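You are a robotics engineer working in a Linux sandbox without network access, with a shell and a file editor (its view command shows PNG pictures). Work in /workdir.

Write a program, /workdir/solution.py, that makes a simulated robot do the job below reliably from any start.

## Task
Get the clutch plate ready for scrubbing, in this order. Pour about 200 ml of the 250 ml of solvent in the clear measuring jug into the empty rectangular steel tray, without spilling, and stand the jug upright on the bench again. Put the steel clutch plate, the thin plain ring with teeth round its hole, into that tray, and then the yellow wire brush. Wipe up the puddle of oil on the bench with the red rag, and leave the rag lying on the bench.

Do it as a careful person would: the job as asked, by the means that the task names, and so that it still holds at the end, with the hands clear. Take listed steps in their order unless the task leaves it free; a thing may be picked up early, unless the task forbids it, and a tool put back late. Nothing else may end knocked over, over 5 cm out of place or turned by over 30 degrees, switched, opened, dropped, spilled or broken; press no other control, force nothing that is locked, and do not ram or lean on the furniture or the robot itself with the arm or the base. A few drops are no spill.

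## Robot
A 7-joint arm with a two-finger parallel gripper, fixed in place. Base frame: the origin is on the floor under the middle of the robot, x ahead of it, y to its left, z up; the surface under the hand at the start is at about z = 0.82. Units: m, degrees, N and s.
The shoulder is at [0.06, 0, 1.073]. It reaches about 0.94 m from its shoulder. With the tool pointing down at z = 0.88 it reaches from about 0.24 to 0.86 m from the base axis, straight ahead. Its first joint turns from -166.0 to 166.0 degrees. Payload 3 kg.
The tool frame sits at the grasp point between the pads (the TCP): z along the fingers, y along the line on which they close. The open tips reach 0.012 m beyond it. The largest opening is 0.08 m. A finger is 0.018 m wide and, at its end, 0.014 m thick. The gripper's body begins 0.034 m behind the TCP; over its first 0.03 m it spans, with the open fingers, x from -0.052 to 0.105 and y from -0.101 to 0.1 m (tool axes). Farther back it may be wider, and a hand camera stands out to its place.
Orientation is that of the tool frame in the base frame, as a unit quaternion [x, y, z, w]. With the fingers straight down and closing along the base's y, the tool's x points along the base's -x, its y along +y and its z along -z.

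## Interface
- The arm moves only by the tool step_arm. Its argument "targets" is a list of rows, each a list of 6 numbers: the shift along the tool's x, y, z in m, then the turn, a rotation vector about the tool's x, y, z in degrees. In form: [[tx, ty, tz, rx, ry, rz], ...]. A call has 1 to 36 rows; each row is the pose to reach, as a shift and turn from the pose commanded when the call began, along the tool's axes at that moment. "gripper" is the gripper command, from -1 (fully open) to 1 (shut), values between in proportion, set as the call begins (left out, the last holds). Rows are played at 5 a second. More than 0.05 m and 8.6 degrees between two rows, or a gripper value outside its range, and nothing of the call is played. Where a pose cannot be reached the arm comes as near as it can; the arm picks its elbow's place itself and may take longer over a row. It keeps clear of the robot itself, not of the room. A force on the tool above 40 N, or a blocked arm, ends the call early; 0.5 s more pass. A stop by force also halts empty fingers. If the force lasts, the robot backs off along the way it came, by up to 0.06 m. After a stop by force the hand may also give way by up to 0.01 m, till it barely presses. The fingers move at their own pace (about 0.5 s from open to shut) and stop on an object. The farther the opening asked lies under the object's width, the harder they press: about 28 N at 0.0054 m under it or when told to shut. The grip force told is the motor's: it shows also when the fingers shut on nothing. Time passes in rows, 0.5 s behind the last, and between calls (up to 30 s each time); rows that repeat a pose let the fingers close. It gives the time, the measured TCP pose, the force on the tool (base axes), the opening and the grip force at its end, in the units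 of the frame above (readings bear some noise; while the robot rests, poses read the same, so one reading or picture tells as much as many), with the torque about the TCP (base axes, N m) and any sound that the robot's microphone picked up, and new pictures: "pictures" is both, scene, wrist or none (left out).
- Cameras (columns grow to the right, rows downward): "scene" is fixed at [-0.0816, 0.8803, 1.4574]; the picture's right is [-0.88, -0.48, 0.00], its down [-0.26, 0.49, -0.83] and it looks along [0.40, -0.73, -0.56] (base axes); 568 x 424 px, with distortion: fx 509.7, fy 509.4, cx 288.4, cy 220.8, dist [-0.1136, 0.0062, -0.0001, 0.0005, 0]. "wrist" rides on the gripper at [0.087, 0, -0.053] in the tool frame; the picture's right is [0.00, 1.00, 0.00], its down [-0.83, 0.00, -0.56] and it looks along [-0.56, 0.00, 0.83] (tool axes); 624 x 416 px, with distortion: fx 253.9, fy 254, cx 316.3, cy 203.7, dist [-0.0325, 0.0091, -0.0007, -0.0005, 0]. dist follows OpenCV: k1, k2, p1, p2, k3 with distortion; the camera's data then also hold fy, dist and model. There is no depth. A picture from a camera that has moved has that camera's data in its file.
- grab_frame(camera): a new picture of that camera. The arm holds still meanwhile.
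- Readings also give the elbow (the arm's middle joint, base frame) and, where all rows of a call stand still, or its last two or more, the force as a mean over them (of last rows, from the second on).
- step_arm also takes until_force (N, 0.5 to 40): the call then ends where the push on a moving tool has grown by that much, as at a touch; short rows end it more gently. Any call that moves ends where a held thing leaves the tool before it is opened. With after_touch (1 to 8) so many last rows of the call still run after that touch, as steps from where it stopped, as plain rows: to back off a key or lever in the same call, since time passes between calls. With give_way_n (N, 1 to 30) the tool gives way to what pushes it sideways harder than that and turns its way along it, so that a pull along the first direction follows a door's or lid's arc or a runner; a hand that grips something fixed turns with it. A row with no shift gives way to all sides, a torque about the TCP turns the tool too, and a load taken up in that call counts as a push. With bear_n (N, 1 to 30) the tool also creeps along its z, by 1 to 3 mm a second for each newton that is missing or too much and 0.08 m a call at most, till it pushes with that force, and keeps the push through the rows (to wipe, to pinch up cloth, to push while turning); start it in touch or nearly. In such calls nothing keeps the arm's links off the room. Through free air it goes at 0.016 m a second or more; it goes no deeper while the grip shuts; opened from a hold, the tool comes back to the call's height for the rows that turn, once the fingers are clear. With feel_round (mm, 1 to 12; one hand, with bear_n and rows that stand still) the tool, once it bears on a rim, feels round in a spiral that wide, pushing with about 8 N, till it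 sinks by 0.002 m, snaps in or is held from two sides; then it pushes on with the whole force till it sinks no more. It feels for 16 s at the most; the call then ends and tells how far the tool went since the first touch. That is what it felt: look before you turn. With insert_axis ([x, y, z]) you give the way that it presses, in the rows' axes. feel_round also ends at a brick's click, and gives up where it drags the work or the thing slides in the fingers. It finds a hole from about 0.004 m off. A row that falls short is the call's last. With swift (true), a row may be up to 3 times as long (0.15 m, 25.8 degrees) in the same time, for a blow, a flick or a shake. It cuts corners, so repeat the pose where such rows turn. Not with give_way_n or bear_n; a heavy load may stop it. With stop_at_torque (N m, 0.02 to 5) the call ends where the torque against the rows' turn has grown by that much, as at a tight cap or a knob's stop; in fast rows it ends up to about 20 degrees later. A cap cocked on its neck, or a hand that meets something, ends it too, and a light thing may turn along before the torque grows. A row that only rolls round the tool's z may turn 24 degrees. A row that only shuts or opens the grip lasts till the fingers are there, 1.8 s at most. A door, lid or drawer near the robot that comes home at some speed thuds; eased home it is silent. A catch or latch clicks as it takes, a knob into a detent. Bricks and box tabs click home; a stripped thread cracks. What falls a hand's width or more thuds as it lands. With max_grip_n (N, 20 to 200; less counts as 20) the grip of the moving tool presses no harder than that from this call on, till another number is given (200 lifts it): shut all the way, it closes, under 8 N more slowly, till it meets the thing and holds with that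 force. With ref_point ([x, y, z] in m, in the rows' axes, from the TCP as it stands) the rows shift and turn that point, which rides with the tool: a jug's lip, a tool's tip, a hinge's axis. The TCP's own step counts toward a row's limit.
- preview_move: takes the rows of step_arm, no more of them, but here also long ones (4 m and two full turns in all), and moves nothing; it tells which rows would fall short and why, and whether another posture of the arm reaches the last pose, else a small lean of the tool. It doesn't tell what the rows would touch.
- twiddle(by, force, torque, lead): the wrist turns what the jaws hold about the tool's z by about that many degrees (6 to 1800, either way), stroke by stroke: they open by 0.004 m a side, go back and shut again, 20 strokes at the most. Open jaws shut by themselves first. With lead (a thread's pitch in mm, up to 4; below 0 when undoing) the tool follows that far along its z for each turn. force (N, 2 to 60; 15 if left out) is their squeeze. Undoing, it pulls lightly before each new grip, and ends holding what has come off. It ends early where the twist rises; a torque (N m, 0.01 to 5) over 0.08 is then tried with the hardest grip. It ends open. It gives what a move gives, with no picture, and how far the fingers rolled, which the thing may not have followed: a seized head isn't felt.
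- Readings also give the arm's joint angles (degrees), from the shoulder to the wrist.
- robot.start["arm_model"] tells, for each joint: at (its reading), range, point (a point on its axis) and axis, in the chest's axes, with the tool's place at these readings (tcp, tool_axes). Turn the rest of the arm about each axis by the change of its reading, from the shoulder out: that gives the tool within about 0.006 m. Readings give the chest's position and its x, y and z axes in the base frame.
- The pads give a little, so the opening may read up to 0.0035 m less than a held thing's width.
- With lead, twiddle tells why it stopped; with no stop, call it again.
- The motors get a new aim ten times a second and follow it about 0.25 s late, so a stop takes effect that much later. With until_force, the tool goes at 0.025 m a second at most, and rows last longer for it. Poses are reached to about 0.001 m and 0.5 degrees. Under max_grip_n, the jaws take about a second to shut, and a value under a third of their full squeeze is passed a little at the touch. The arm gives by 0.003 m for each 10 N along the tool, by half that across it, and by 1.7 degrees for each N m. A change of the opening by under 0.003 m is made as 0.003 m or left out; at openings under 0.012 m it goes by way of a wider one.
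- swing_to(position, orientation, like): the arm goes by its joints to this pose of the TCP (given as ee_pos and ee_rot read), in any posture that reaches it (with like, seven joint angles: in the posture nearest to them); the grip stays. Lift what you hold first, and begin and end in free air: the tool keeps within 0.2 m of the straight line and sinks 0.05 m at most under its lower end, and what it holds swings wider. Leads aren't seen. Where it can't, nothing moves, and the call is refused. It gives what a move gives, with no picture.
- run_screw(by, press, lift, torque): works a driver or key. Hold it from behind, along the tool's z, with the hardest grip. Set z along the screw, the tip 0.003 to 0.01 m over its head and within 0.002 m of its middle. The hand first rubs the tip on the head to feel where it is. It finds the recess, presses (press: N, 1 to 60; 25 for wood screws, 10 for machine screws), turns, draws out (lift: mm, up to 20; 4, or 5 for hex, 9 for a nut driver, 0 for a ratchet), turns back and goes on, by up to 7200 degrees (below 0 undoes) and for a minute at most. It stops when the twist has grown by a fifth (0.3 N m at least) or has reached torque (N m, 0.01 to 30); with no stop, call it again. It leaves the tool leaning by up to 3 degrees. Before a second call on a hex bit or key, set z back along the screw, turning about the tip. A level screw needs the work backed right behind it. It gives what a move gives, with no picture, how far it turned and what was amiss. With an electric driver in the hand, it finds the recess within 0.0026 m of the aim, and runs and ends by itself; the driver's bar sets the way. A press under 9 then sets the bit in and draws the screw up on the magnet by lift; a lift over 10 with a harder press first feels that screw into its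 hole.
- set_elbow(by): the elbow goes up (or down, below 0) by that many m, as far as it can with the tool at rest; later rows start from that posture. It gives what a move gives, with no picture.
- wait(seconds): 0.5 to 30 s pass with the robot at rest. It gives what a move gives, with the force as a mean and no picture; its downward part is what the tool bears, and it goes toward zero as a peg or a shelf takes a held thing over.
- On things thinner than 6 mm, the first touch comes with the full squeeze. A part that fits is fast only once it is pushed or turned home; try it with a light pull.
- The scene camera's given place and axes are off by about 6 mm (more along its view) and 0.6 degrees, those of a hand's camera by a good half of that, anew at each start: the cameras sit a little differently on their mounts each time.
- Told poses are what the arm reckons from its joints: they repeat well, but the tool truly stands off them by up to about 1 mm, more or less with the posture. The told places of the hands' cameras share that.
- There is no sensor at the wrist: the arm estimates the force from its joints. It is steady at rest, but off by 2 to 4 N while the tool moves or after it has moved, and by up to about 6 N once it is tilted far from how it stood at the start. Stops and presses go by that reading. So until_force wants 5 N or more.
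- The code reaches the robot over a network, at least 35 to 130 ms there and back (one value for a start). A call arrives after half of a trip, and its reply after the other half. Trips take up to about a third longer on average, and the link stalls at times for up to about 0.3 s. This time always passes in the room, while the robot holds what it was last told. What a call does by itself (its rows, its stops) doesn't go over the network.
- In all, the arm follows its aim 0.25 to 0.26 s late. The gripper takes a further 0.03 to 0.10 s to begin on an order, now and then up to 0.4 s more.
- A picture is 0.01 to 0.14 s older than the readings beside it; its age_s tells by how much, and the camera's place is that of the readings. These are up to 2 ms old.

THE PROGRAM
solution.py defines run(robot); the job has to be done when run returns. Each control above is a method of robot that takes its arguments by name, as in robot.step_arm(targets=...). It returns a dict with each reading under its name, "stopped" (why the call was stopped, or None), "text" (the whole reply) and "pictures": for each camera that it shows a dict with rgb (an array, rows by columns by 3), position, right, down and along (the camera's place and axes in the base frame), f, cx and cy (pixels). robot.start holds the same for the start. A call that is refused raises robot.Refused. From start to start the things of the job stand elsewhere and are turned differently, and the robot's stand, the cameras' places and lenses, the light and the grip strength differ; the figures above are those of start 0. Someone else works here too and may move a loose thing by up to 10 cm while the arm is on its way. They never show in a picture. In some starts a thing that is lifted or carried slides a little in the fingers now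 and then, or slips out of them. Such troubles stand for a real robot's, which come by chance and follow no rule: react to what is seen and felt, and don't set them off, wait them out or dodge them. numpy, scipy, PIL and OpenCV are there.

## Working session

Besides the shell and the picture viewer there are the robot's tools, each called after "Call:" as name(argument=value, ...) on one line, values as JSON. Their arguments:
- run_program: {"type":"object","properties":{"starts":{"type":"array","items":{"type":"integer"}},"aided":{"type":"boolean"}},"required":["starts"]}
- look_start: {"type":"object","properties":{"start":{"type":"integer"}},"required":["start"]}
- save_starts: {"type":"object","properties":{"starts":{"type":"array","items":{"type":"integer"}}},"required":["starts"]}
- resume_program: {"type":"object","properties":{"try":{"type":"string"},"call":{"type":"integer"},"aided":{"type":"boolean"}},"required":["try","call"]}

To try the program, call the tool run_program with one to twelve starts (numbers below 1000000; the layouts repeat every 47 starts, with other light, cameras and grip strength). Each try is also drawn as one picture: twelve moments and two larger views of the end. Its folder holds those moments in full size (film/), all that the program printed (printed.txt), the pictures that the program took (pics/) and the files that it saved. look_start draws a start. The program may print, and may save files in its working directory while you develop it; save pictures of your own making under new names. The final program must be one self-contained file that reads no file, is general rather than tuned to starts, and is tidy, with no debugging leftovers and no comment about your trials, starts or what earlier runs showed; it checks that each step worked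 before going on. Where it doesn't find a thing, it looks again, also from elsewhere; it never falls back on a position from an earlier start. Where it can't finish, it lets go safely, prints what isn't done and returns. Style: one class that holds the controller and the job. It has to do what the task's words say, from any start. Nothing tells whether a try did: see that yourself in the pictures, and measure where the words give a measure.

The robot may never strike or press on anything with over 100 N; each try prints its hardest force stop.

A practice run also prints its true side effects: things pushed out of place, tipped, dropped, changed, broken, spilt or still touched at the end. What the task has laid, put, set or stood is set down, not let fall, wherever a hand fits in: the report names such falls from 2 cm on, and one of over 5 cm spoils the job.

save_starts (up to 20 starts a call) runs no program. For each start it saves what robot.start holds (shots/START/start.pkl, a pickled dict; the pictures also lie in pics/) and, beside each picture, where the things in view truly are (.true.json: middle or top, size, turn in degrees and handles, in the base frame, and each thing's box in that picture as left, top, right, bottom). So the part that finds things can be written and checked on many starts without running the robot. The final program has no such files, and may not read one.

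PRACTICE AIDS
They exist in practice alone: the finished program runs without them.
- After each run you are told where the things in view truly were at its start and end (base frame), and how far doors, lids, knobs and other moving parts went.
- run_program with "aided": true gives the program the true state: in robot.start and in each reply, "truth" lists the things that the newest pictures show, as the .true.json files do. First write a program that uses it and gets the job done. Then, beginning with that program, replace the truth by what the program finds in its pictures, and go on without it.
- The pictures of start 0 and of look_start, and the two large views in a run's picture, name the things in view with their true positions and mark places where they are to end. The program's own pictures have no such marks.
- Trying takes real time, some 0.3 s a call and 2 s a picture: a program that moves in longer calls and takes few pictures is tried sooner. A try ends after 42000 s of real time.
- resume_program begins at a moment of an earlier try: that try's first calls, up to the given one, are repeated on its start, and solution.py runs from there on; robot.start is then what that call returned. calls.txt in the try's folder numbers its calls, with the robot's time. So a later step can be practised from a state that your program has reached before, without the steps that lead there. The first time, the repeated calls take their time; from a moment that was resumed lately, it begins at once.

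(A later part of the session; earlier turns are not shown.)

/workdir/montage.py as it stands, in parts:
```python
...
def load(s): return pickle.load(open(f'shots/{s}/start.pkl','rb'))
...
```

View /workdir/tmp/m0.png

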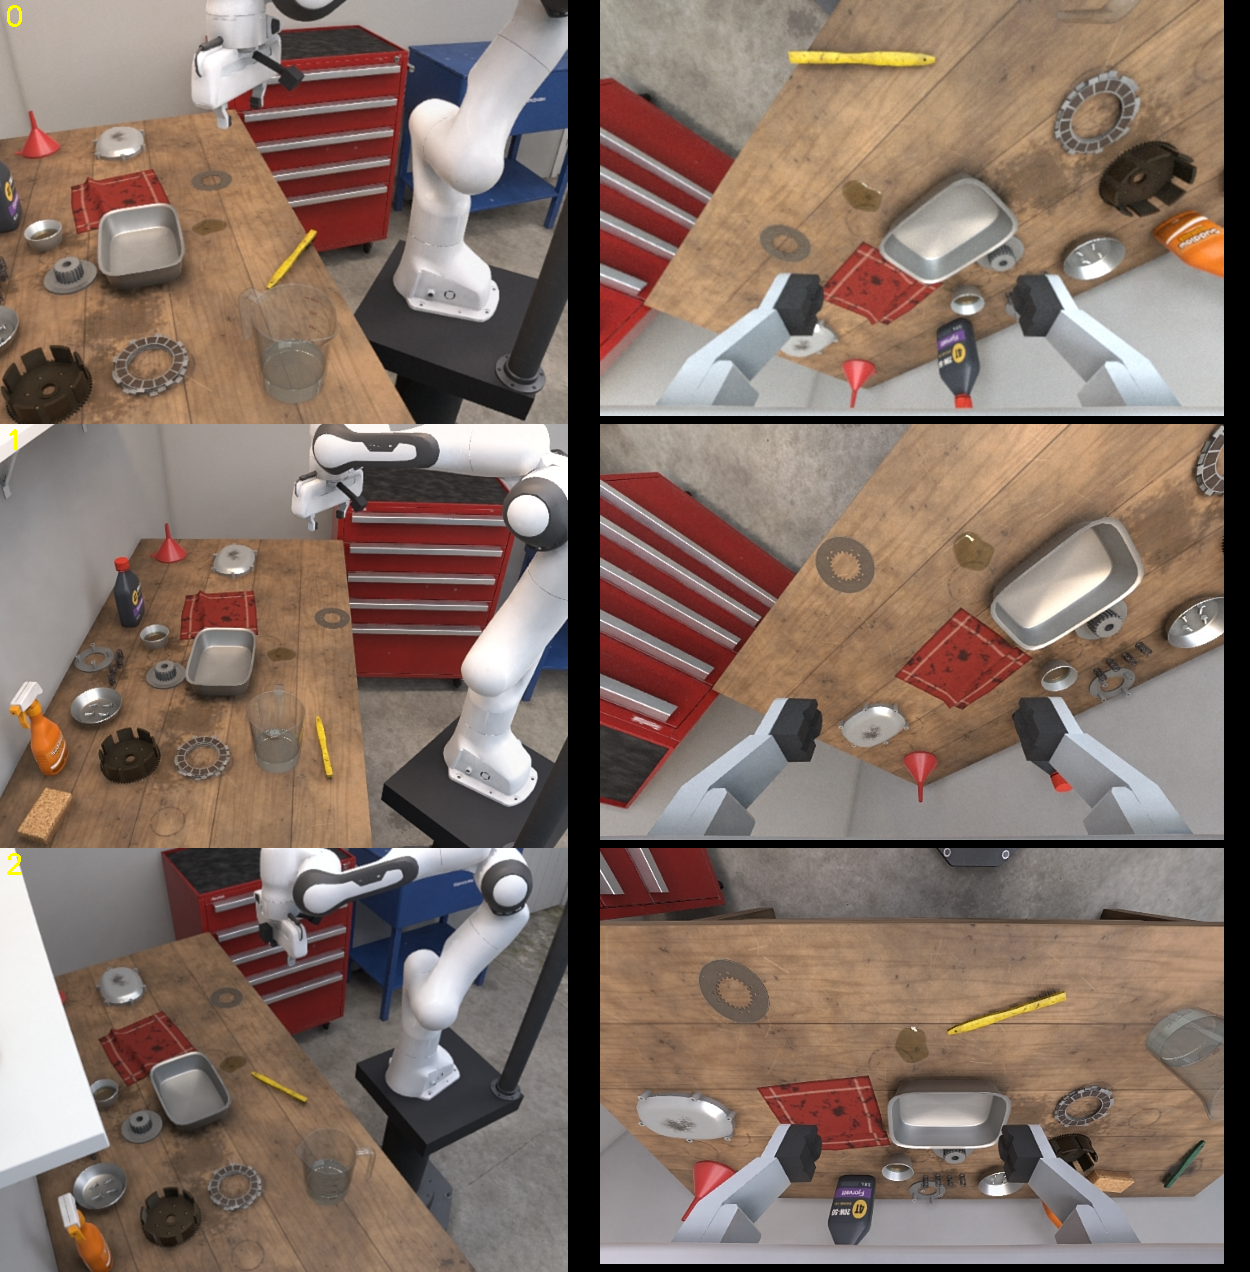

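View /workdir/tmp/m1.png

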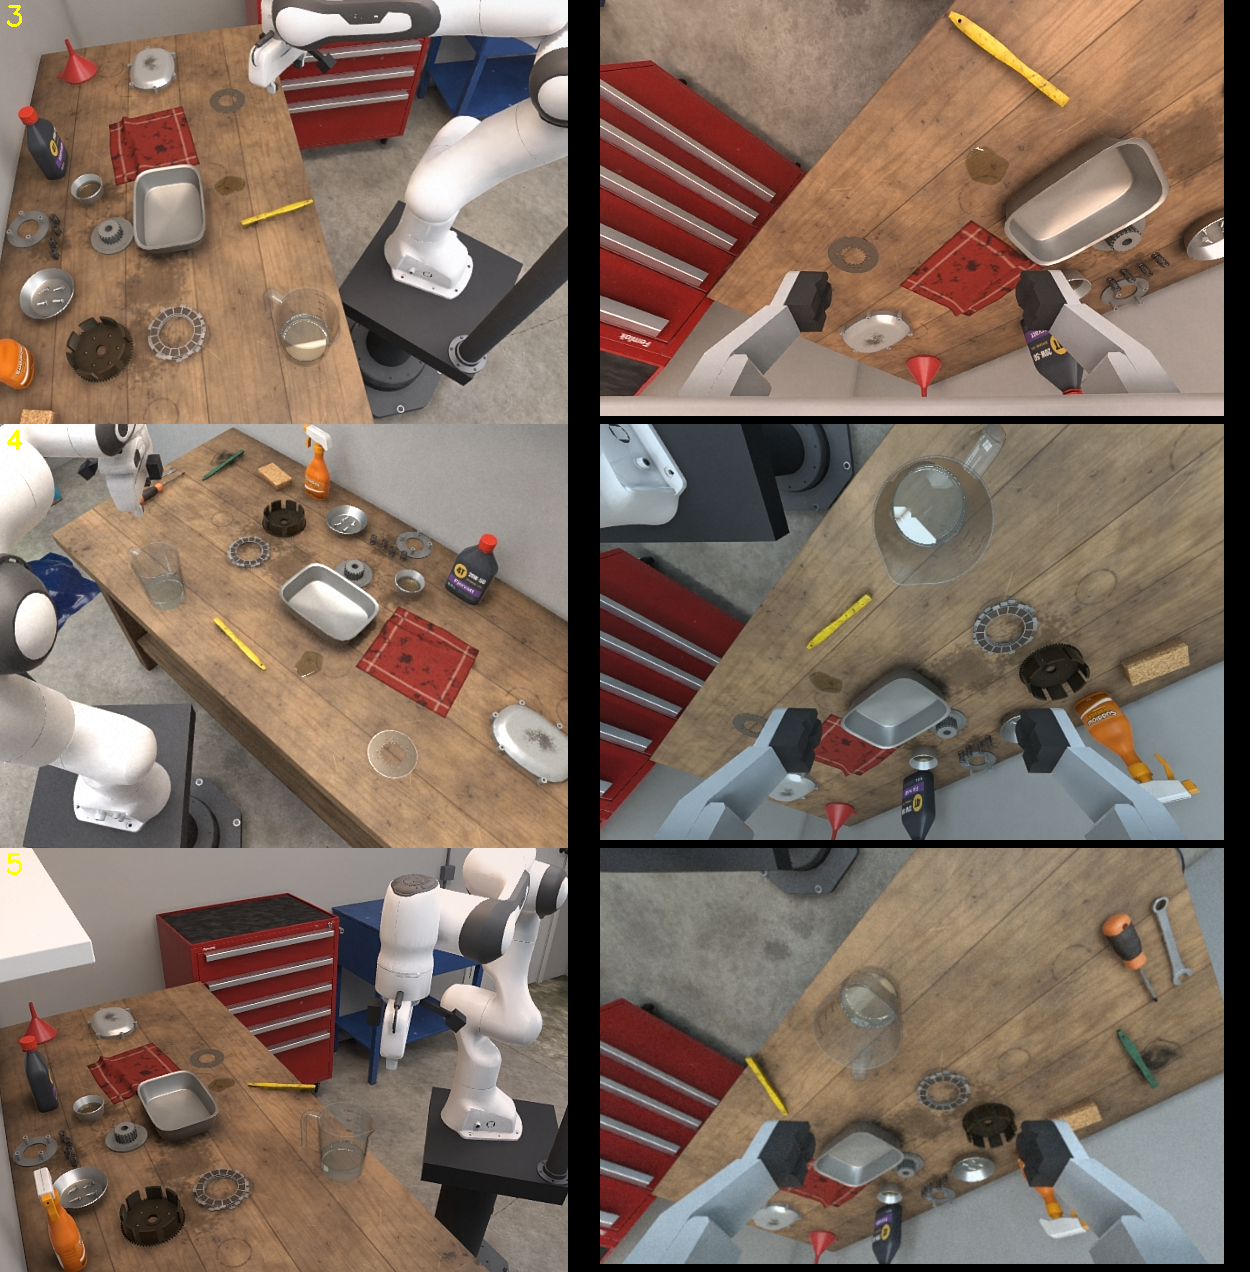

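```bash
cd /workdir; cat > truthlib.py <<'E'
import json,pickle,numpy as np
def truth(s):
    T={}
    for c in ('scene','wrist'):
        for t in json.load(open(f'shots/{s}/pics/000_{c}.true.json'))['things']:
            T.setdefault(t['name'],t)
    return T
def start(s): return pickle.load(open(f'shots/{s}/start.pkl','rb'))
E
python3 - <<'E'
from truthlib import *
print('s  benchyaw base(u,v) | jug u,v,yaw(rel) r | tray u,v,yaw r| plate u,v r | brush u,v,yaw r| rag r')
for s in range(47):
    T=truth(s); b=T['workbench top']; a=np.radians(b['yaw']); c=np.array(b['top'][:2])
    R=np.array([[np.cos(a),np.sin(a)],[-np.sin(a),np.cos(a)]])
    def uv(p): 
        q=R@(np.array(p[:2])-c); return '%5.2f %5.2f'%(q[0],q[1]+0.384)
    def r(p): return '%.2f'%np.hypot(p[0],p[1])
    o=f"{s:2d} {b['yaw']:.0f} {uv([0,0])}"
    for n in ('measuring jug','wash tray','steel clutch plate','yellow wire brush','red rag'):
        t=T.get(n)
        if t is None: o+=' | none'; continue
        o+=' | '+uv(t['centre'])+(' %4d'%((t['yaw']-b['yaw']+180)%360-180) if 'yaw' in t and 'plate' not in n else '')+' r'+r(t['centre'])
    print(o)
E
```

```text
s  benchyaw base(u,v) | jug u,v,yaw(rel) r | tray u,v,yaw r| plate u,v r | brush u,v,yaw r| rag r
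 0 -45 -0.18 -0.27 | -0.35  0.15   34 r0.46 |  0.03  0.35 -180 r0.65 |  0.31  0.16 r0.65 | -0.08  0.06  -46 r0.34 |  0.29  0.40 r0.82
 1 -45 -0.23 -0.32 | -0.25  0.19   -2 r0.51 |  0.03  0.35 -180 r0.72 |  0.28  0.05 r0.63 | -0.23  0.09 -173 r0.41 |  0.29  0.40 r0.89
 2 -90 -0.13 -0.32 | -0.38  0.15 -114 r0.54 |  0.03  0.35 -180 r0.69 |  0.39  0.10 r0.67 | -0.05  0.13 -156 r0.46 |  0.29  0.40 r0.83
 3 -45 -0.18 -0.27 | -0.33  0.10   41 r0.41 |  0.03  0.35 -180 r0.65 |  0.42  0.17 r0.75 | -0.01  0.09  104 r0.40 |  0.29  0.40 r0.82
 4 -45 -0.03 -0.32 | -0.33  0.09 -170 r0.51 |  0.03  0.35 -180 r0.67 |  0.38  0.15 r0.63 | -0.06  0.12  177 r0.44 |  0.29  0.40 r0.79
 5 -45 -0.33 -0.42 | -0.33  0.09   37 r0.52 |  0.03  0.35 -180 r0.85 |  0.25  0.18 r0.84 | -0.00  0.06 -130 r0.58 |  0.29  0.40 r1.03
 6 -90 -0.23 -0.27 | -0.43  0.12 -125 r0.44 | -0.06  0.30   87 r0.60 |  0.26  0.15 r0.65 | -0.03  0.02   -4 r0.35 |  0.29  0.40 r0.85
 7 -45 -0.18 -0.32 | -0.37  0.09 -110 r0.45 |  0.03  0.35 -180 r0.70 |  0.23  0.11 r0.60 | -0.04  0.08 -114 r0.43 |  0.29  0.40 r0.86
 8 -45 -0.18 -0.32 | -0.27  0.09  120 r0.42 |  0.03  0.35 -180 r0.70 |  0.29  0.06 r0.60 | -0.01  0.06 -166 r0.42 |  0.29  0.40 r0.86
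 9 -45 -0.23 -0.27 | -0.32  0.11  -51 r0.39 |  0.03  0.35 -180 r0.67 |  0.42  0.18 r0.80 |  0.10  0.05    4 r0.46 |  0.29  0.40 r0.85
10 -45 -0.18 -0.32 | -0.31  0.13  103 r0.47 |  0.03  0.35 -180 r0.70 |  0.44  0.16 r0.79 | -0.13  0.08  -37 r0.41 |  0.29  0.40 r0.86
11 -90 -0.23 -0.27 | -0.35  0.08 -169 r0.37 |  0.03  0.35 -180 r0.67 |  0.43  0.10 r0.76 | -0.10  0.11   15 r0.40 |  0.29  0.40 r0.85
12 -45 -0.18 -0.27 | -0.42  0.13 -130 r0.47 |  0.03  0.35 -180 r0.65 |  0.27  0.13 r0.61 | -0.15  0.05 -149 r0.33 |  0.29  0.40 r0.82
13 -45 -0.18 -0.27 | -0.41  0.14  -97 r0.47 |  0.03  0.35 -180 r0.65 |  0.25  0.09 r0.57 | -0.22  0.13 -139 r0.40 |  0.29  0.40 r0.82
14 -45 -0.18 -0.27 | -0.34  0.15  -92 r0.45 |  0.03  0.35 -180 r0.65 |  0.27  0.10 r0.59 | -0.10  0.07 -112 r0.35 |  0.29  0.40 r0.82
15 -45 -0.18 -0.27 | -0.40  0.16    8 r0.49 |  0.03  0.35 -180 r0.65 |  0.29  0.06 r0.58 | -0.06  0.08  -15 r0.38 |  0.29  0.40 r0.82
16 -90 -0.23 -0.27 | -0.42  0.09   82 r0.41 |  0.03  0.35 -180 r0.67 |  0.44  0.09 r0.76 | -0.09  0.05 -143 r0.35 |  0.29  0.40 r0.85
17 -45 -0.18 -0.32 | -0.38  0.11  176 r0.48 |  0.03  0.35 -180 r0.70 |  0.42  0.15 r0.77 | -0.14  0.36  -84 r0.68 |  0.29  0.40 r0.86
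18 -45 -0.13 -0.32 | -0.24  0.23 -180 r0.56 |  0.03  0.35 -180 r0.69 |  0.07  0.04 r0.41 | -0.15  0.08  -24 r0.41 |  0.29  0.40 r0.83
19 -45 -0.13 -0.27 | -0.24  0.07 -174 r0.36 |  0.03  0.35 -180 r0.64 |  0.32  0.08 r0.58 | -0.02  0.15  -71 r0.44 |  0.29  0.40 r0.79
20 -90 -0.18 -0.27 | -0.41  0.14 -153 r0.48 |  0.03  0.35 -180 r0.65 |  0.26  0.06 r0.55 | -0.09  0.08   74 r0.37 |  0.29  0.40 r0.82
21 -45 -0.18 -0.32 | -0.31  0.10  -76 r0.44 | -0.07  0.29   80 r0.62 |  0.30  0.14 r0.67 | -0.11  0.12  174 r0.45 |  0.29  0.40 r0.86
22 -45 -0.18 -0.32 | -0.41  0.15  149 r0.53 |  0.03  0.35 -180 r0.70 |  0.26  0.14 r0.64 | -0.11  0.08  150 r0.41 |  0.29  0.40 r0.86
23 -45 -0.18 -0.27 | -0.21  0.17   87 r0.44 |  0.03  0.35 -180 r0.65 |  0.28  0.17 r0.63 |  0.01  0.10  -14 r0.42 |  0.29  0.40 r0.82
24 -45 -0.18 -0.32 | -0.26  0.13 -109 r0.46 |  0.03  0.35 -180 r0.70 |  0.34  0.07 r0.66 | -0.05  0.17   49 r0.51 |  0.29  0.40 r0.86
25 -45 -0.13 -0.27 | -0.38  0.15  167 r0.50 |  0.03  0.35 -180 r0.64 |  0.32  0.05 r0.55 | -0.06  0.05    7 r0.33 |  0.29  0.40 r0.79
26 -45 -0.23 -0.22 | -0.29  0.16  175 r0.39 |  0.03  0.35 -180 r0.63 |  0.39  0.10 r0.70 | -0.03  0.12  -97 r0.40 |  0.29  0.40 r0.81
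27 -45 -0.13 -0.27 | -0.26  0.08 -100 r0.38 |  0.03  0.35 -180 r0.64 |  0.34  0.06 r0.58 | -0.04  0.15  -86 r0.43 |  0.29  0.40 r0.79
28 -45 -0.18 -0.27 | -0.31  0.13 -130 r0.43 |  0.03  0.35 -180 r0.65 |  0.22  0.10 r0.55 | -0.03  0.09  117 r0.39 |  0.29  0.40 r0.82
29 -45 -0.23 -0.27 | -0.26  0.12  112 r0.40 |  0.03  0.35 -180 r0.67 |  0.42  0.13 r0.76 | -0.09  0.11   81 r0.41 |  0.29  0.40 r0.85
30 -45 -0.18 -0.27 | -0.14  0.06 -160 r0.33 |  0.03  0.35 -180 r0.65 |  0.12  0.05 r0.44 | -0.16  0.19  173 r0.46 |  0.29  0.40 r0.82
31 -90 -0.18 -0.27 | -0.36  0.12   -4 r0.43 |  0.03  0.35 -180 r0.65 |  0.03  0.06 r0.39 | -0.16  0.08   24 r0.36 |  0.29  0.40 r0.82
32 -45 -0.13 -0.27 | -0.39  0.13  -50 r0.48 |  0.03  0.35 -180 r0.64 |  0.36  0.19 r0.67 | -0.01  0.09 -108 r0.39 |  0.29  0.40 r0.79
33 -45 -0.13 -0.27 | -0.18  0.08 -175 r0.36 |  0.03  0.35 -180 r0.64 |  0.45  0.15 r0.72 |  0.15  0.10  165 r0.47 |  0.29  0.40 r0.79
34 -45 -0.13 -0.32 | -0.24  0.23 -180 r0.56 |  0.03  0.35 -180 r0.69 |  0.10  0.05 r0.44 | -0.20  0.13 -176 r0.45 |  0.29  0.40 r0.83
35 -45 -0.13 -0.27 | -0.25  0.07   95 r0.37 |  0.03  0.35 -180 r0.64 |  0.34  0.09 r0.60 | -0.05  0.13   79 r0.41 |  0.29  0.40 r0.79
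36 -45 -0.18 -0.32 | -0.25  0.23 -180 r0.55 |  0.03  0.35 -180 r0.70 |  0.28  0.15 r0.66 | -0.29  0.12  -11 r0.46 |  0.29  0.40 r0.86
37 -45 -0.18 -0.27 | -0.33  0.17  163 r0.47 |  0.03  0.35 -180 r0.65 |  0.31  0.05 r0.58 | -0.06  0.08 -127 r0.37 |  0.29  0.40 r0.82
38 -45 -0.18 -0.32 | -0.25  0.23 -180 r0.55 |  0.03  0.35 -180 r0.70 |  0.33  0.08 r0.65 | -0.18  0.11    9 r0.43 |  0.29  0.40 r0.86
39 -45 -0.08 -0.37 | -0.25  0.12   -5 r0.52 |  0.03  0.35 -180 r0.73 |  0.09  0.06 r0.47 | -0.08  0.06  -48 r0.43 |  0.29  0.40 r0.85
40 -45 -0.28 -0.37 | -0.21  0.09 -147 r0.47 |  0.03  0.35 -180 r0.78 |  0.26  0.11 r0.73 |  0.05  0.07   -6 r0.56 |  0.29  0.40 r0.96
41 -90 -0.23 -0.22 | -0.32  0.15  161 r0.39 |  0.03  0.35 -180 r0.63 |  0.24  0.10 r0.57 | -0.02  0.08  -78 r0.37 |  0.29  0.40 r0.81
42 -90 -0.13 -0.27 | -0.45  0.21   74 r0.58 |  0.03  0.35 -180 r0.64 |  0.28  0.08 r0.55 | -0.06  0.11  139 r0.39 |  0.29  0.40 r0.79
43 -45 -0.18 -0.27 | -0.41  0.08   -1 r0.42 |  0.03  0.35 -180 r0.65 |  0.19  0.06 r0.50 | -0.02  0.06   91 r0.37 |  0.29  0.40 r0.82
44 -45 -0.13 -0.27 | -0.34  0.13  -20 r0.46 |  0.03  0.35 -180 r0.64 |  0.34  0.07 r0.58 |  0.12  0.11   12 r0.46 |  0.29  0.40 r0.79
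45 -45 -0.18 -0.32 | -0.42  0.13  131 r0.51 |  0.03  0.35 -180 r0.70 |  0.12  0.07 r0.50 | -0.27  0.14   84 r0.48 |  0.29  0.40 r0.86
46 -45 -0.28 -0.37 | -0.43  0.28  -88 r0.67 |  0.03  0.35 -180 r0.78 |  0.31  0.19 r0.82 | -0.19  0.07   33 r0.45 |  0.29  0.40 r0.96
```

```bash
cd /workdir; cat > base.py <<'E'
import numpy as np, pickle
from scipy.spatial.transform import Rotation as Rot

def unit(v):
    v=np.asarray(v,float); return v/np.linalg.norm(v)
def rz(a): return Rot.from_euler('z',a,degrees=True).as_matrix()
def turn(axis,a): return Rot.from_rotvec(unit(axis)*np.radians(a)).as_matrix()
DOWN=np.diag([-1.,1.,-1.])
def down(yaw): return rz(yaw)@DOWN
CAM_P=np.array([0.087,0,-0.053])
class Arm:
    def __init__(s,robot):
        s.r=robot; s.last=robot.start; s.n=0
        s.T={t['name']:t for t in robot.start.get('truth',[])} if isinstance(robot.start.get('truth',[]),list) else {t['name']:t for t in robot.start['truth']['things']}
    @property
    def p(s): return np.array(s.last['ee_pos'])
    @property
    def R(s): return Rot.from_quat(s.last['ee_rot']).as_matrix()
    def rows(s,poses):
        p,R=s.p,s.R
        return [list(R.T@(q-p))+list(Rot.from_matrix(R.T@Q).as_rotvec(degrees=True)) for q,Q in poses]
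    def line(s,p0,R0,p,R,step=0.04,ang=7.5):
        w=Rot.from_matrix(R@R0.T).as_rotvec()
        n=max(1,int(np.ceil(max(np.linalg.norm(p-p0)/step,np.degrees(np.linalg.norm(w))/ang))))
        return [(p0+(p-p0)*k/n,Rot.from_rotvec(w*k/n).as_matrix()@R0) for k in range(1,n+1)]
    def play(s,poses,**kw):
        while poses:
            s.last=s.r.step_arm(targets=s.rows(poses[:36]),**kw); poses=poses[36:]
            if s.last['stopped']: print('STOP',s.last['stopped']); break
        return s.last
    def move(s,p,R=None,step=0.04,ang=7.5,**kw):
        R=s.R if R is None else R
        return s.play(s.line(s.p,s.R,np.array(p,float),R,step,ang),**kw)
    def grip(s,g,n=1,**kw):
        s.last=s.r.step_arm(targets=[[0]*6]*n,gripper=g,**kw); return s.last
    def swing(s,p,R,**kw):
        s.last=s.r.swing_to(position=list(map(float,p)),orientation=list(Rot.from_matrix(R).as_quat()),**kw); return s.last
    def snap(s,name,cam='wrist'):
        d=s.r.grab_frame(camera=cam)
        pickle.dump(d,open(f'{name}.pkl','wb'))
        return d
    def brief(s,tag=''):
        l=s.last
        print(tag,l['time_s'],l['ee_pos'],'F',l['contact_force'],'M',l['moment'],'w',l['width'],l['grasp_force'],'q',l['joint angles'],l['stopped'])
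E
cat > mk.sh <<'E'
#!/bin/bash
cat base.py $1 > solution.py
E
chmod +x mk.sh
cat > e1.py <<'E'
def run(robot):
    a=Arm(robot)
    print(robot.start['truth'])
    j=a.T['measuring jug']; c=np.array(j['centre']); yaw=j['yaw']
    def look(target,dist,az,el,name):
        # camera at target - dist*dir ; dir has azimuth az, elevation el below the horizon
        d=np.array([np.cos(np.radians(az))*np.cos(np.radians(el)),np.sin(np.radians(az))*np.cos(np.radians(el)),-np.sin(np.radians(el))])
        R=rz(az)@turn([0,1,0],el-56)@DOWN
        p=np.array(target)-dist*d-R@CAM_P
        try:
            a.swing(p,R); a.brief(name); r=a.snap(name)
            return r
        except robot.Refused as e: print(name,'refused',e)
    r=look(c,0.26,yaw+90,88,'jtop'); print(r['text'], r.keys())
    look(c+[0,0,0.02],0.27,yaw+90,50,'j1')
    a.move(a.p+[0,0,0.12])
    look(c+[0,0,0.03],0.29,yaw+90,25,'j2')
    a.move(a.p+[0,0,0.15])
    look(c+[0,0,0.02],0.27,yaw+180,55,'j3')
    a.move(a.p+[0,0,0.1])
    look(a.T['wash tray']['centre'],0.25,45,88,'tray')
    look(a.T['steel clutch plate']['centre'],0.16,0,80,'plate')
    a.move(a.p+[0,0,0.1])
    look(a.T['yellow wire brush']['centre'],0.19,0,60,'brush')
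    a.move(a.p+[0,0,0.1])
    look(a.T['red rag']['centre'],0.28,10,60,'rag')
    look([0.55,0.09,0.82],0.2,10,70,'oil')
    print(a.last['text'])
    print(robot.preview_move(targets=[[0,0,-0.1,0,0,0],[-0.6,0,0,0,0,0]]))
E
./mk.sh e1.py
```

```text
(no output)
```

Call:
run_program(starts=[0], aided=true)

```text
start 0: the program ran to its end; ended at 35 s after 24 calls; force stops 0; side effects: none; picture: runs/005_start0/film.png
truly, at the start (base frame, m): measuring jug middle [0.179, 0.419, 0.892], turned -11.0 degrees; wash tray middle [0.587, 0.29, 0.847], turned 135.0 degrees; workbench top top [0.593, 0.338, 0.82], turned -45.0 degrees; steel clutch plate middle [0.653, -0.045, 0.821], turned -7.0 degrees; yellow wire brush middle [0.303, 0.163, 0.826], turned -91.0 degrees; red rag middle [0.806, 0.142, 0.823], its own corners [[0.833, -0.022, 0.821], [0.963, 0.157, 0.821], [0.778, 0.302, 0.821], [0.642, 0.122, 0.821]], 99% lying open; friction disc middle [0.38, 0.508, 0.828], turned 71.0 degrees; friction disc middle [0.378, 0.51, 0.825], turned 58.0 degrees; friction disc middle [0.377, 0.511, 0.822], turned 45.0 degrees
truly, at the end (base frame, m): measuring jug middle [0.179, 0.419, 0.892], turned -11.0 degrees; wash tray middle [0.587, 0.29, 0.847], turned 135.0 degrees; workbench top top [0.593, 0.338, 0.82], turned -45.0 degrees; steel clutch plate middle [0.653, -0.045, 0.821], turned -7.0 degrees; yellow wire brush middle [0.303, 0.163, 0.826], turned -91.0 degrees; red rag middle [0.806, 0.142, 0.823], its own corners [[0.833, -0.022, 0.821], [0.963, 0.157, 0.821], [0.778, 0.302, 0.821], [0.642, 0.122, 0.821]], 99% lying open; clutch hub middle [0.67, 0.416, 0.837], turned 45.0 degrees; oil dish middle [0.812, 0.359,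 0.838], turned 45.0 degrees
, 0.2] M [-0.15, 0.25, -0.06] w 0.08 0.0 q [25.2, 46.5, -38.9, 83.9, 23.5, 83.6, -18.2] None
brush 27.7 [0.2911, 0.1635, 0.9314] F [0.9, -1.7, 1.7] M [0.1, 0.06, 0.03] w 0.08 0.0 q [91.2, -67.1, -68.6, 167.7, -60.4, 72.9, 78.2] None
rag 32.8 [0.75, 0.1321, 1.0059] F [-1.2, 0.2, 2.1] M [-0.17, -0.12, 0.12] w 0.08 0.1 q [13.0, 33.5, -2.9, 79.3, 1.7, 71.3, -0.2] None
oil 35.1 [0.5531, 0.0907, 0.9351] F [1.1, -0.6, 0.4] M [0.04, 0.11, -0.07] w 0.08 0.1 q [13.2, 9.9, -2.9, 125.1, 0.6, 58.9, -0.1] None
time_s: 35.1
ee_pos: [0.5531, 0.0907, 0.9351]
ee_rot: [-0.088, 0.989, -0.011, -0.12]
contact_force: [1.1, -0.6, 0.4]
moment: [0.04, 0.11, -0.07]
width: 0.08
grasp_force: 0.1
joint angles: [13.2, 9.9, -2.9, 125.1, 0.6, 58.9, -0.1]
elbow: [0.1931, 0.0271, 1.3701]
chest position: [-0.0001, 0.0001, 1.073]
chest axes: [[1.0, 0.0, 0.0], [0.0, 1.0, 0.0], [0.0, 0.0, 1.0]]
{'stopped': None, 'text': 'would fall short: row 2 (row 2: the arm is stretched; short by 0.364 m and 0.0 degrees; no clear posture reaches the last pose from here)', 'would fall short': 'row 2 (row 2: the arm is stretched; short by 0.364 m and 0.0 degrees; no clear posture reaches the last pose from here)', 'truth': [{'name': 'measuring jug', 'centre': [0.179, 0.419, 0.892], 'size': [0.173, 0.12, 0.145], 'yaw': -11.0, 'tilt': 0, 'foot_top_z': [0.82, 0.965], 'handles': [[0.258, 0.404, 0.9]]}, {'name': 'wash tray', 'centre': [0.587, 0.29, 0.847], 'size': [0.238, 0.168, 0.055], 'yaw': 135.0, 'tilt': 0, 'foot_top_z': [0.82, 0.875]}, {'name': 'workbench top', 'top': [0.593, 0.338, 0.82], 'size': [1.588, 0.768], 'yaw': -45.0}, {'name': 'steel clutch plate', 'centre': [0.653, -0.045, 0.821], 'size': [0.108, 0.108, 0.002], 'yaw': -7.0, 'tilt': 0, 'foot_top_z': [0.82, 0.822]}, {'name': 'yellow wire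 brush', 'centre': [0.303, 0.163, 0.826], 'size': [0.19, 0.016, 0.022], 'yaw': -91.0, 'tilt': 5, 'foot_top_z': [0.806, 0.846]}, {'name': 'red rag', 'centre': [0.806, 0.142, 0.823], 'corners': [[0.778, 0.302, 0.821], [0.642, 0.122, 0.821], [0.833, -0.022, 0.821], [0.963, 0.157, 0.821]], 'top_z': 0.839, 'own_corners': [[0.833, -0.022, 0.821], [0.963, 0.157, 0.821], [0.778, 0.302, 0.821], [0.642, 0.122, 0.821]], 'lies_open': 0.99}, {'name': 'clutch hub', 'centre': [0.67, 0.416, 0.837], 'size': [0.104, 0.104, 0.034], 'yaw': 45.0, 'tilt': 0, 'foot_top_z': [0.82, 0.854]}, {'name': 'oil dish', 'centre': [0.812, 0.359, 0.838], 'size': [0.08, 0.076, 0.037], 'yaw': 45.0, 'tilt': 0, 'foot_top_z': [0.82, 0.857]}], 'pictures': {}}
```

```bash
cd /workdir; ls runs/005_start0 runs/005_start0/pics; cat runs/005_start0/calls.txt | cut -c1-150 | head -8; cat > vw.py <<'E'
import sys, pickle, numpy as np, cv2
# vw.py out cols scale file[:x0,y0,x1,y1] ...
def rd(f):
    crop=None
    if ':' in f: f,c=f.split(':'); crop=[int(v) for v in c.split(',')]
    if f.endswith('.pkl'):
        d=pickle.load(open(f,'rb')); im=list(d['pictures'].values())[-1]['rgb'][:,:,::-1]
    else: im=cv2.imread(f)
    if crop: im=im[crop[1]:crop[3],crop[0]:crop[2]]
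    return np.ascontiguousarray(im)
def grid(ims,cols):
    h=max(i.shape[0] for i in ims); w=max(i.shape[1] for i in ims)
    out=np.zeros((h*((len(ims)+cols-1)//cols),w*cols,3),np.uint8)
    for k,i in enumerate(ims): out[k//cols*h:k//cols*h+i.shape[0],k%cols*w:k%cols*w+i.shape[1]]=i
    return out
if __name__=='__main__':
    sc=float(sys.argv[3])
    ims=[cv2.resize(rd(f),None,fx=sc,fy=sc,interpolation=cv2.INTER_CUBIC if sc>1 else cv2.INTER_AREA) for f in sys.argv[4:]]
    cv2.imwrite(sys.argv[1],grid(ims,int(sys.argv[2])))
E
d=runs/005_start0; python3 vw.py tmp/a.png 2 2 $d/jtop.pkl:150,30,480,380 $d/j1.pkl:150,30,480,380 $d/j2.pkl:150,30,480,380 $d/j3.pkl:150,30,480,380; python3 vw.py tmp/b.png 2 1 $d/{tray,plate,brush,rag,oil}.pkl
```

```text
runs/005_start0:
brush.pkl
calls.txt
film
film.png
j1.pkl
j2.pkl
j3.pkl
jtop.pkl
oil.pkl
pics
plate.pkl
printed.txt
rag.pkl
solution.py
tray.pkl

runs/005_start0/pics:
000_scene.json
000_scene.png
000_wrist.json
000_wrist.png
002_wrist.json
002_wrist.png
004_wrist.json
004_wrist.png
009_wrist.json
009_wrist.png
013_wrist.json
013_wrist.png
016_wrist.json
016_wrist.png
019_wrist.json
019_wrist.png
023_wrist.json
023_wrist.png
027_wrist.json
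027_wrist.png
029_wrist.json
029_wrist.png
1 1.9 s swing_to
2 2.0 s grab_frame
3 4.2 s swing_to
4 4.3 s grab_frame
5 5.5 s step_arm
6 11.4 s swing_to
7 11.5 s grab_frame
8 12.3 s step_arm
```

View /workdir/tmp/a.png

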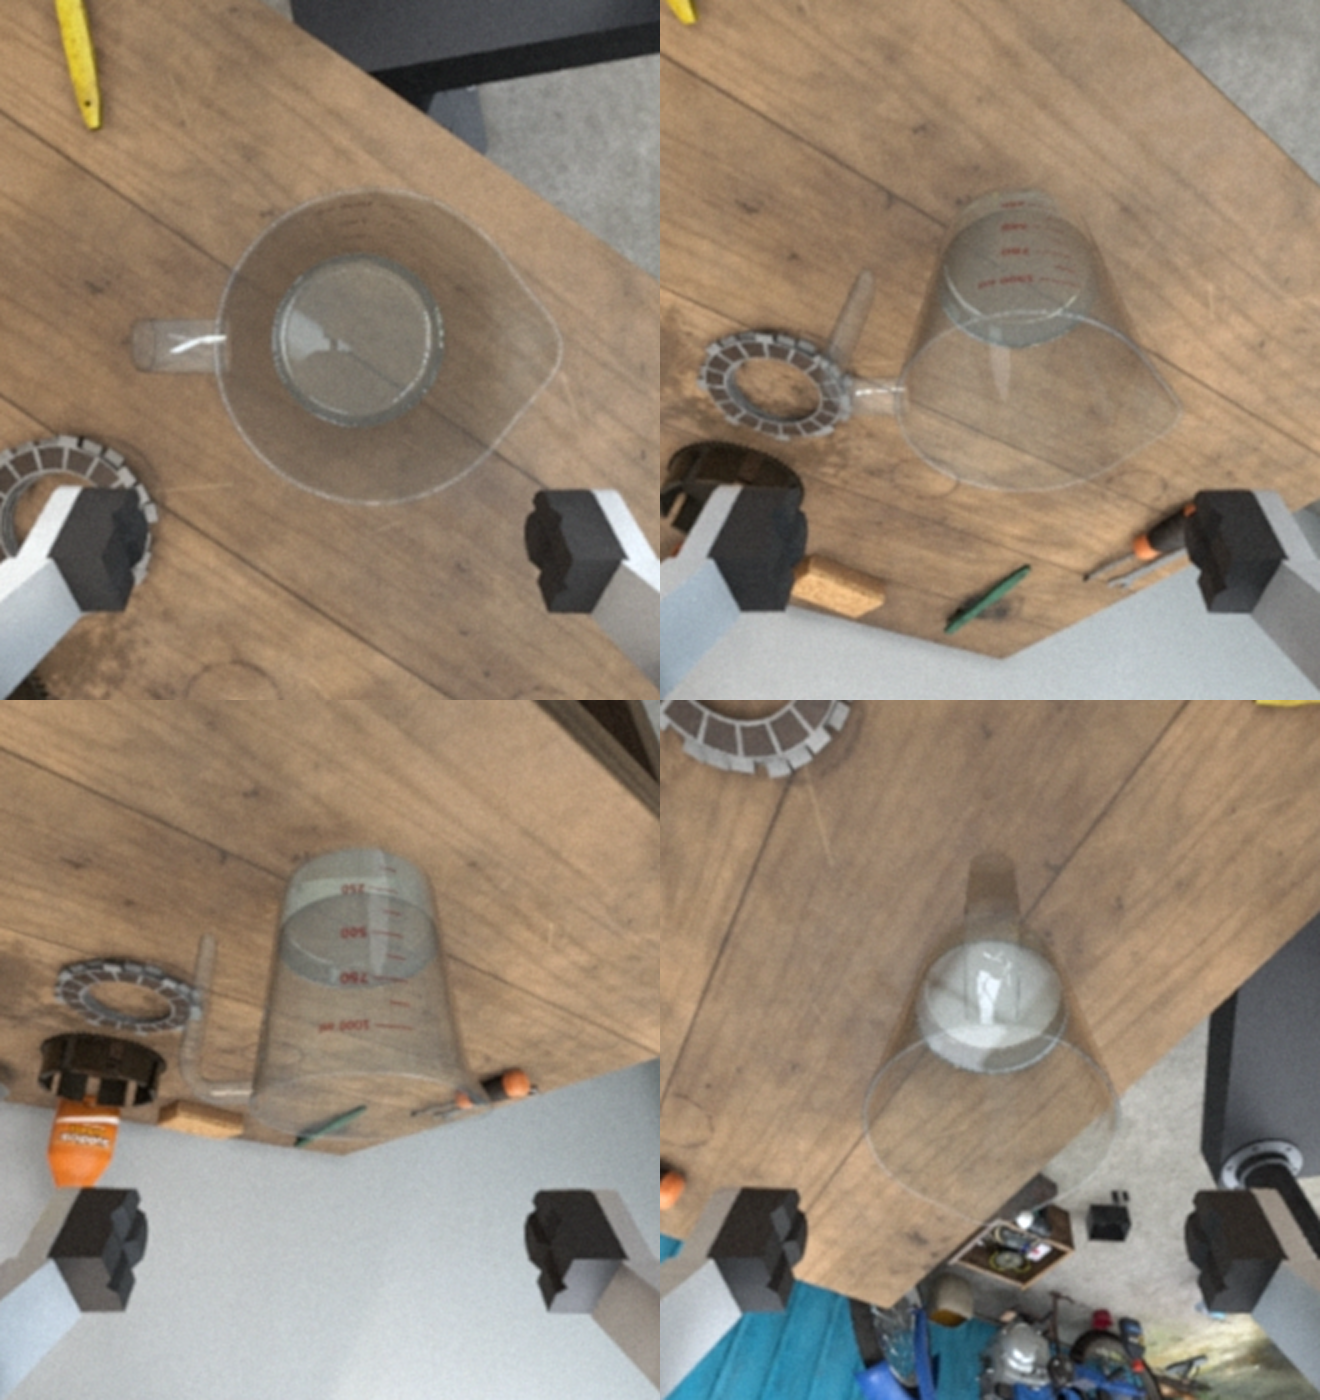

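View /workdir/tmp/b.png

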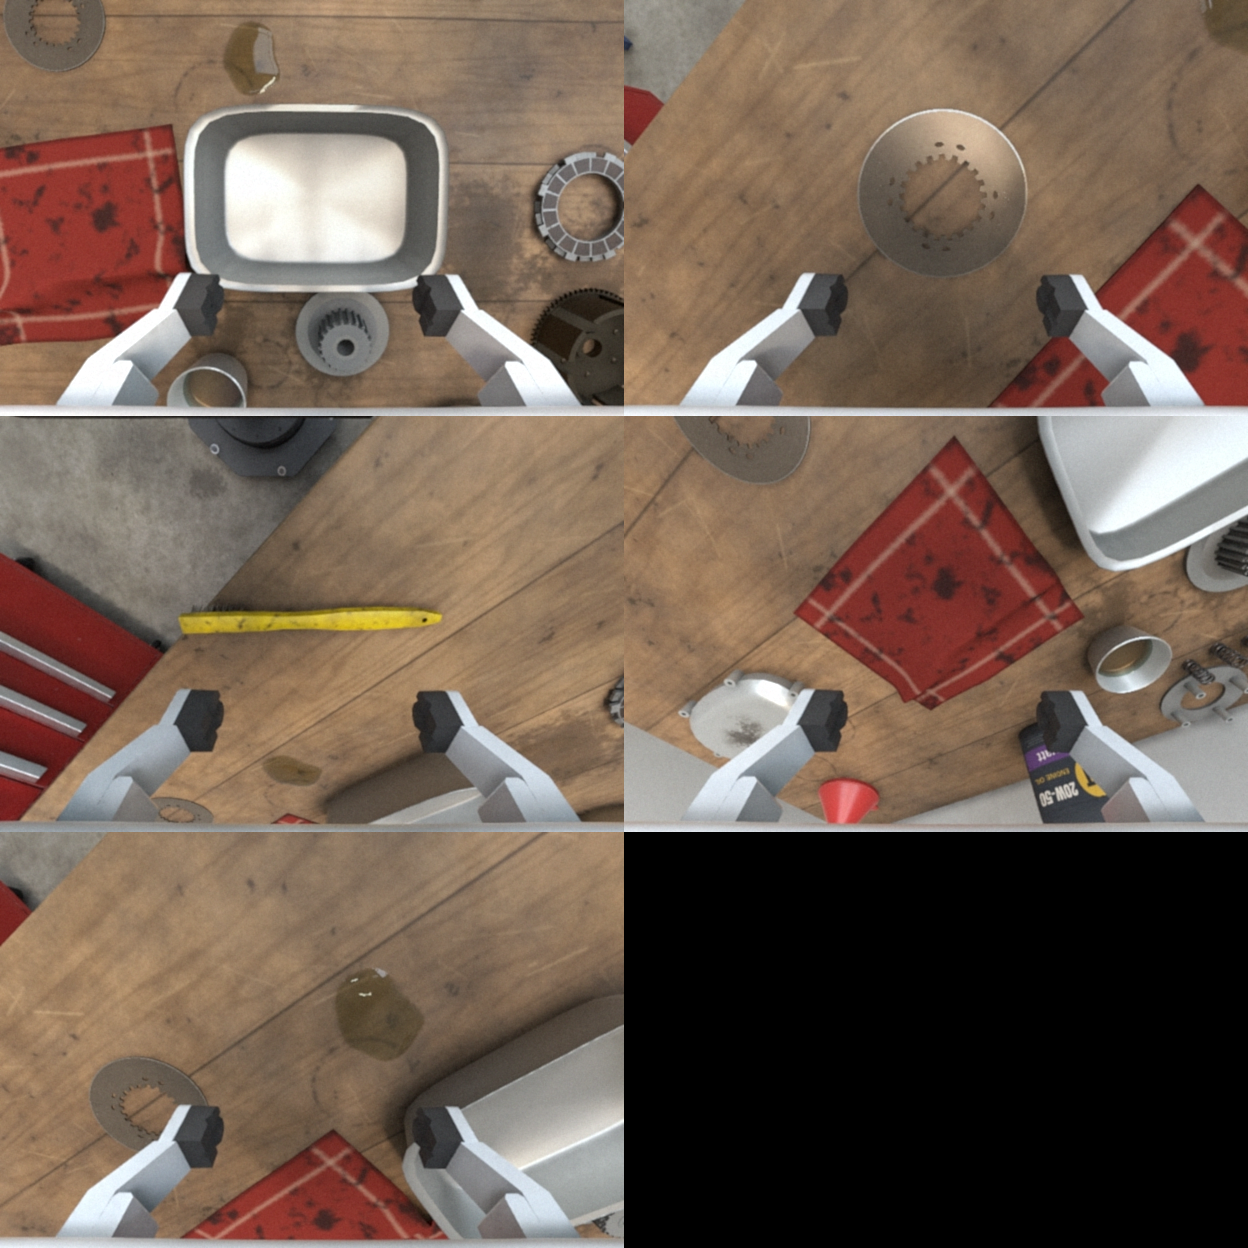

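```bash
cd /workdir; cat > camlib.py <<'E'
import numpy as np, cv2, pickle
class Cam:
    def __init__(s,p):
        s.rgb=p['rgb']; s.o=np.array(p['position'],float); s.A=np.array([p['right'],p['down'],p['along']],float)
        s.K=np.array([[p['f'],0,p['cx']],[0,p.get('fy',p['f']),p['cy']],[0,0,1.]]); s.d=np.array(p.get('dist',[0]*5),float)
    def proj(s,P):
        P=np.asarray(P,float); q=(P-s.o)@s.A.T
        z=np.maximum(q[...,2],1e-6); x=q[...,0]/z; y=q[...,1]/z; r2=x*x+y*y
        k1,k2,p1,p2,k3=s.d; g=1+r2*(k1+r2*(k2+r2*k3))
        u=x*g+2*p1*x*y+p2*(r2+2*x*x); v=y*g+p1*(r2+2*y*y)+2*p2*x*y
        return np.stack([u*s.K[0,0]+s.K[0,2],v*s.K[1,1]+s.K[1,2]],-1)
    def ray(s,uv):
        n=cv2.undistortPoints(np.asarray(uv,float).reshape(-1,1,2),s.K,s.d).reshape(-1,2)
        return np.c_[n,np.ones(len(n))]@s.A
    def plane(s,uv,z):
        r=s.ray(uv); return s.o+r*((z-s.o[2])/r[:,2])[:,None]
    def ortho(s,o,ex,ey,res,nx,ny):
        g=np.array(o)+(np.arange(nx)-nx/2)[None,:,None]*res*np.array(ex)+(np.arange(ny)-ny/2)[:,None,None]*res*np.array(ey)
        m=s.proj(g).astype(np.float32)
        return cv2.remap(s.rgb,m[...,0],m[...,1],cv2.INTER_CUBIC)
def ld(f,c=None):
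    d=pickle.load(open(f,'rb'))['pictures']
    return Cam(d[c] if c else list(d.values())[-1])
def gridlines(im,res,step=0.01):
    im=im.copy(); h,w=im.shape[:2]; k=step/res
    for i in range(-40,41):
        x=int(round(w/2+i*k)); y=int(round(h/2+i*k))
        for j in range(-40,41):
            yy=int(round(h/2+j*k))
            if 0<=x<w and 0<=yy<h: cv2.circle(im,(x,yy),2 if (i%5==0 and j%5==0) else 1,(0,0,255) if (i%5==0 and j%5==0) else (0,255,255),-1)
    return im
E
python3 - <<'E'
from camlib import *
d='runs/005_start0/'
a=np.radians(-11); ex=np.array([np.cos(a),np.sin(a),0]); ey=np.array([-np.sin(a),np.cos(a),0]); c=np.array([0.179,0.419,0])
res=0.0003
def st(im): 
    im=im.astype(float); m=im.mean((0,1)); return np.clip((im-m)*2.2+128,0,255).astype(np.uint8)
A=gridlines(st(ld(d+'jtop.pkl').ortho(c+[0,0,0.965],ex,-ey,res,660,560)),res)
B=gridlines(st(ld(d+'j2.pkl').ortho(c+[0,0,0.90],ex,[0,0,-1],res,660,680)),res)
C=gridlines(st(ld(d+'jtop.pkl').ortho(c+[0,0,0.86],ex,-ey,res,660,560)),res)
D=gridlines(st(ld(d+'j1.pkl').ortho(c+[0,0,0.90],ex,[0,0,-1],res,660,680)),res)
cv2.imwrite('tmp/a.png',np.vstack([np.hstack([A,C]),np.hstack([B,D])])[:,:,::-1])
E
```

```text
(no output)
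```

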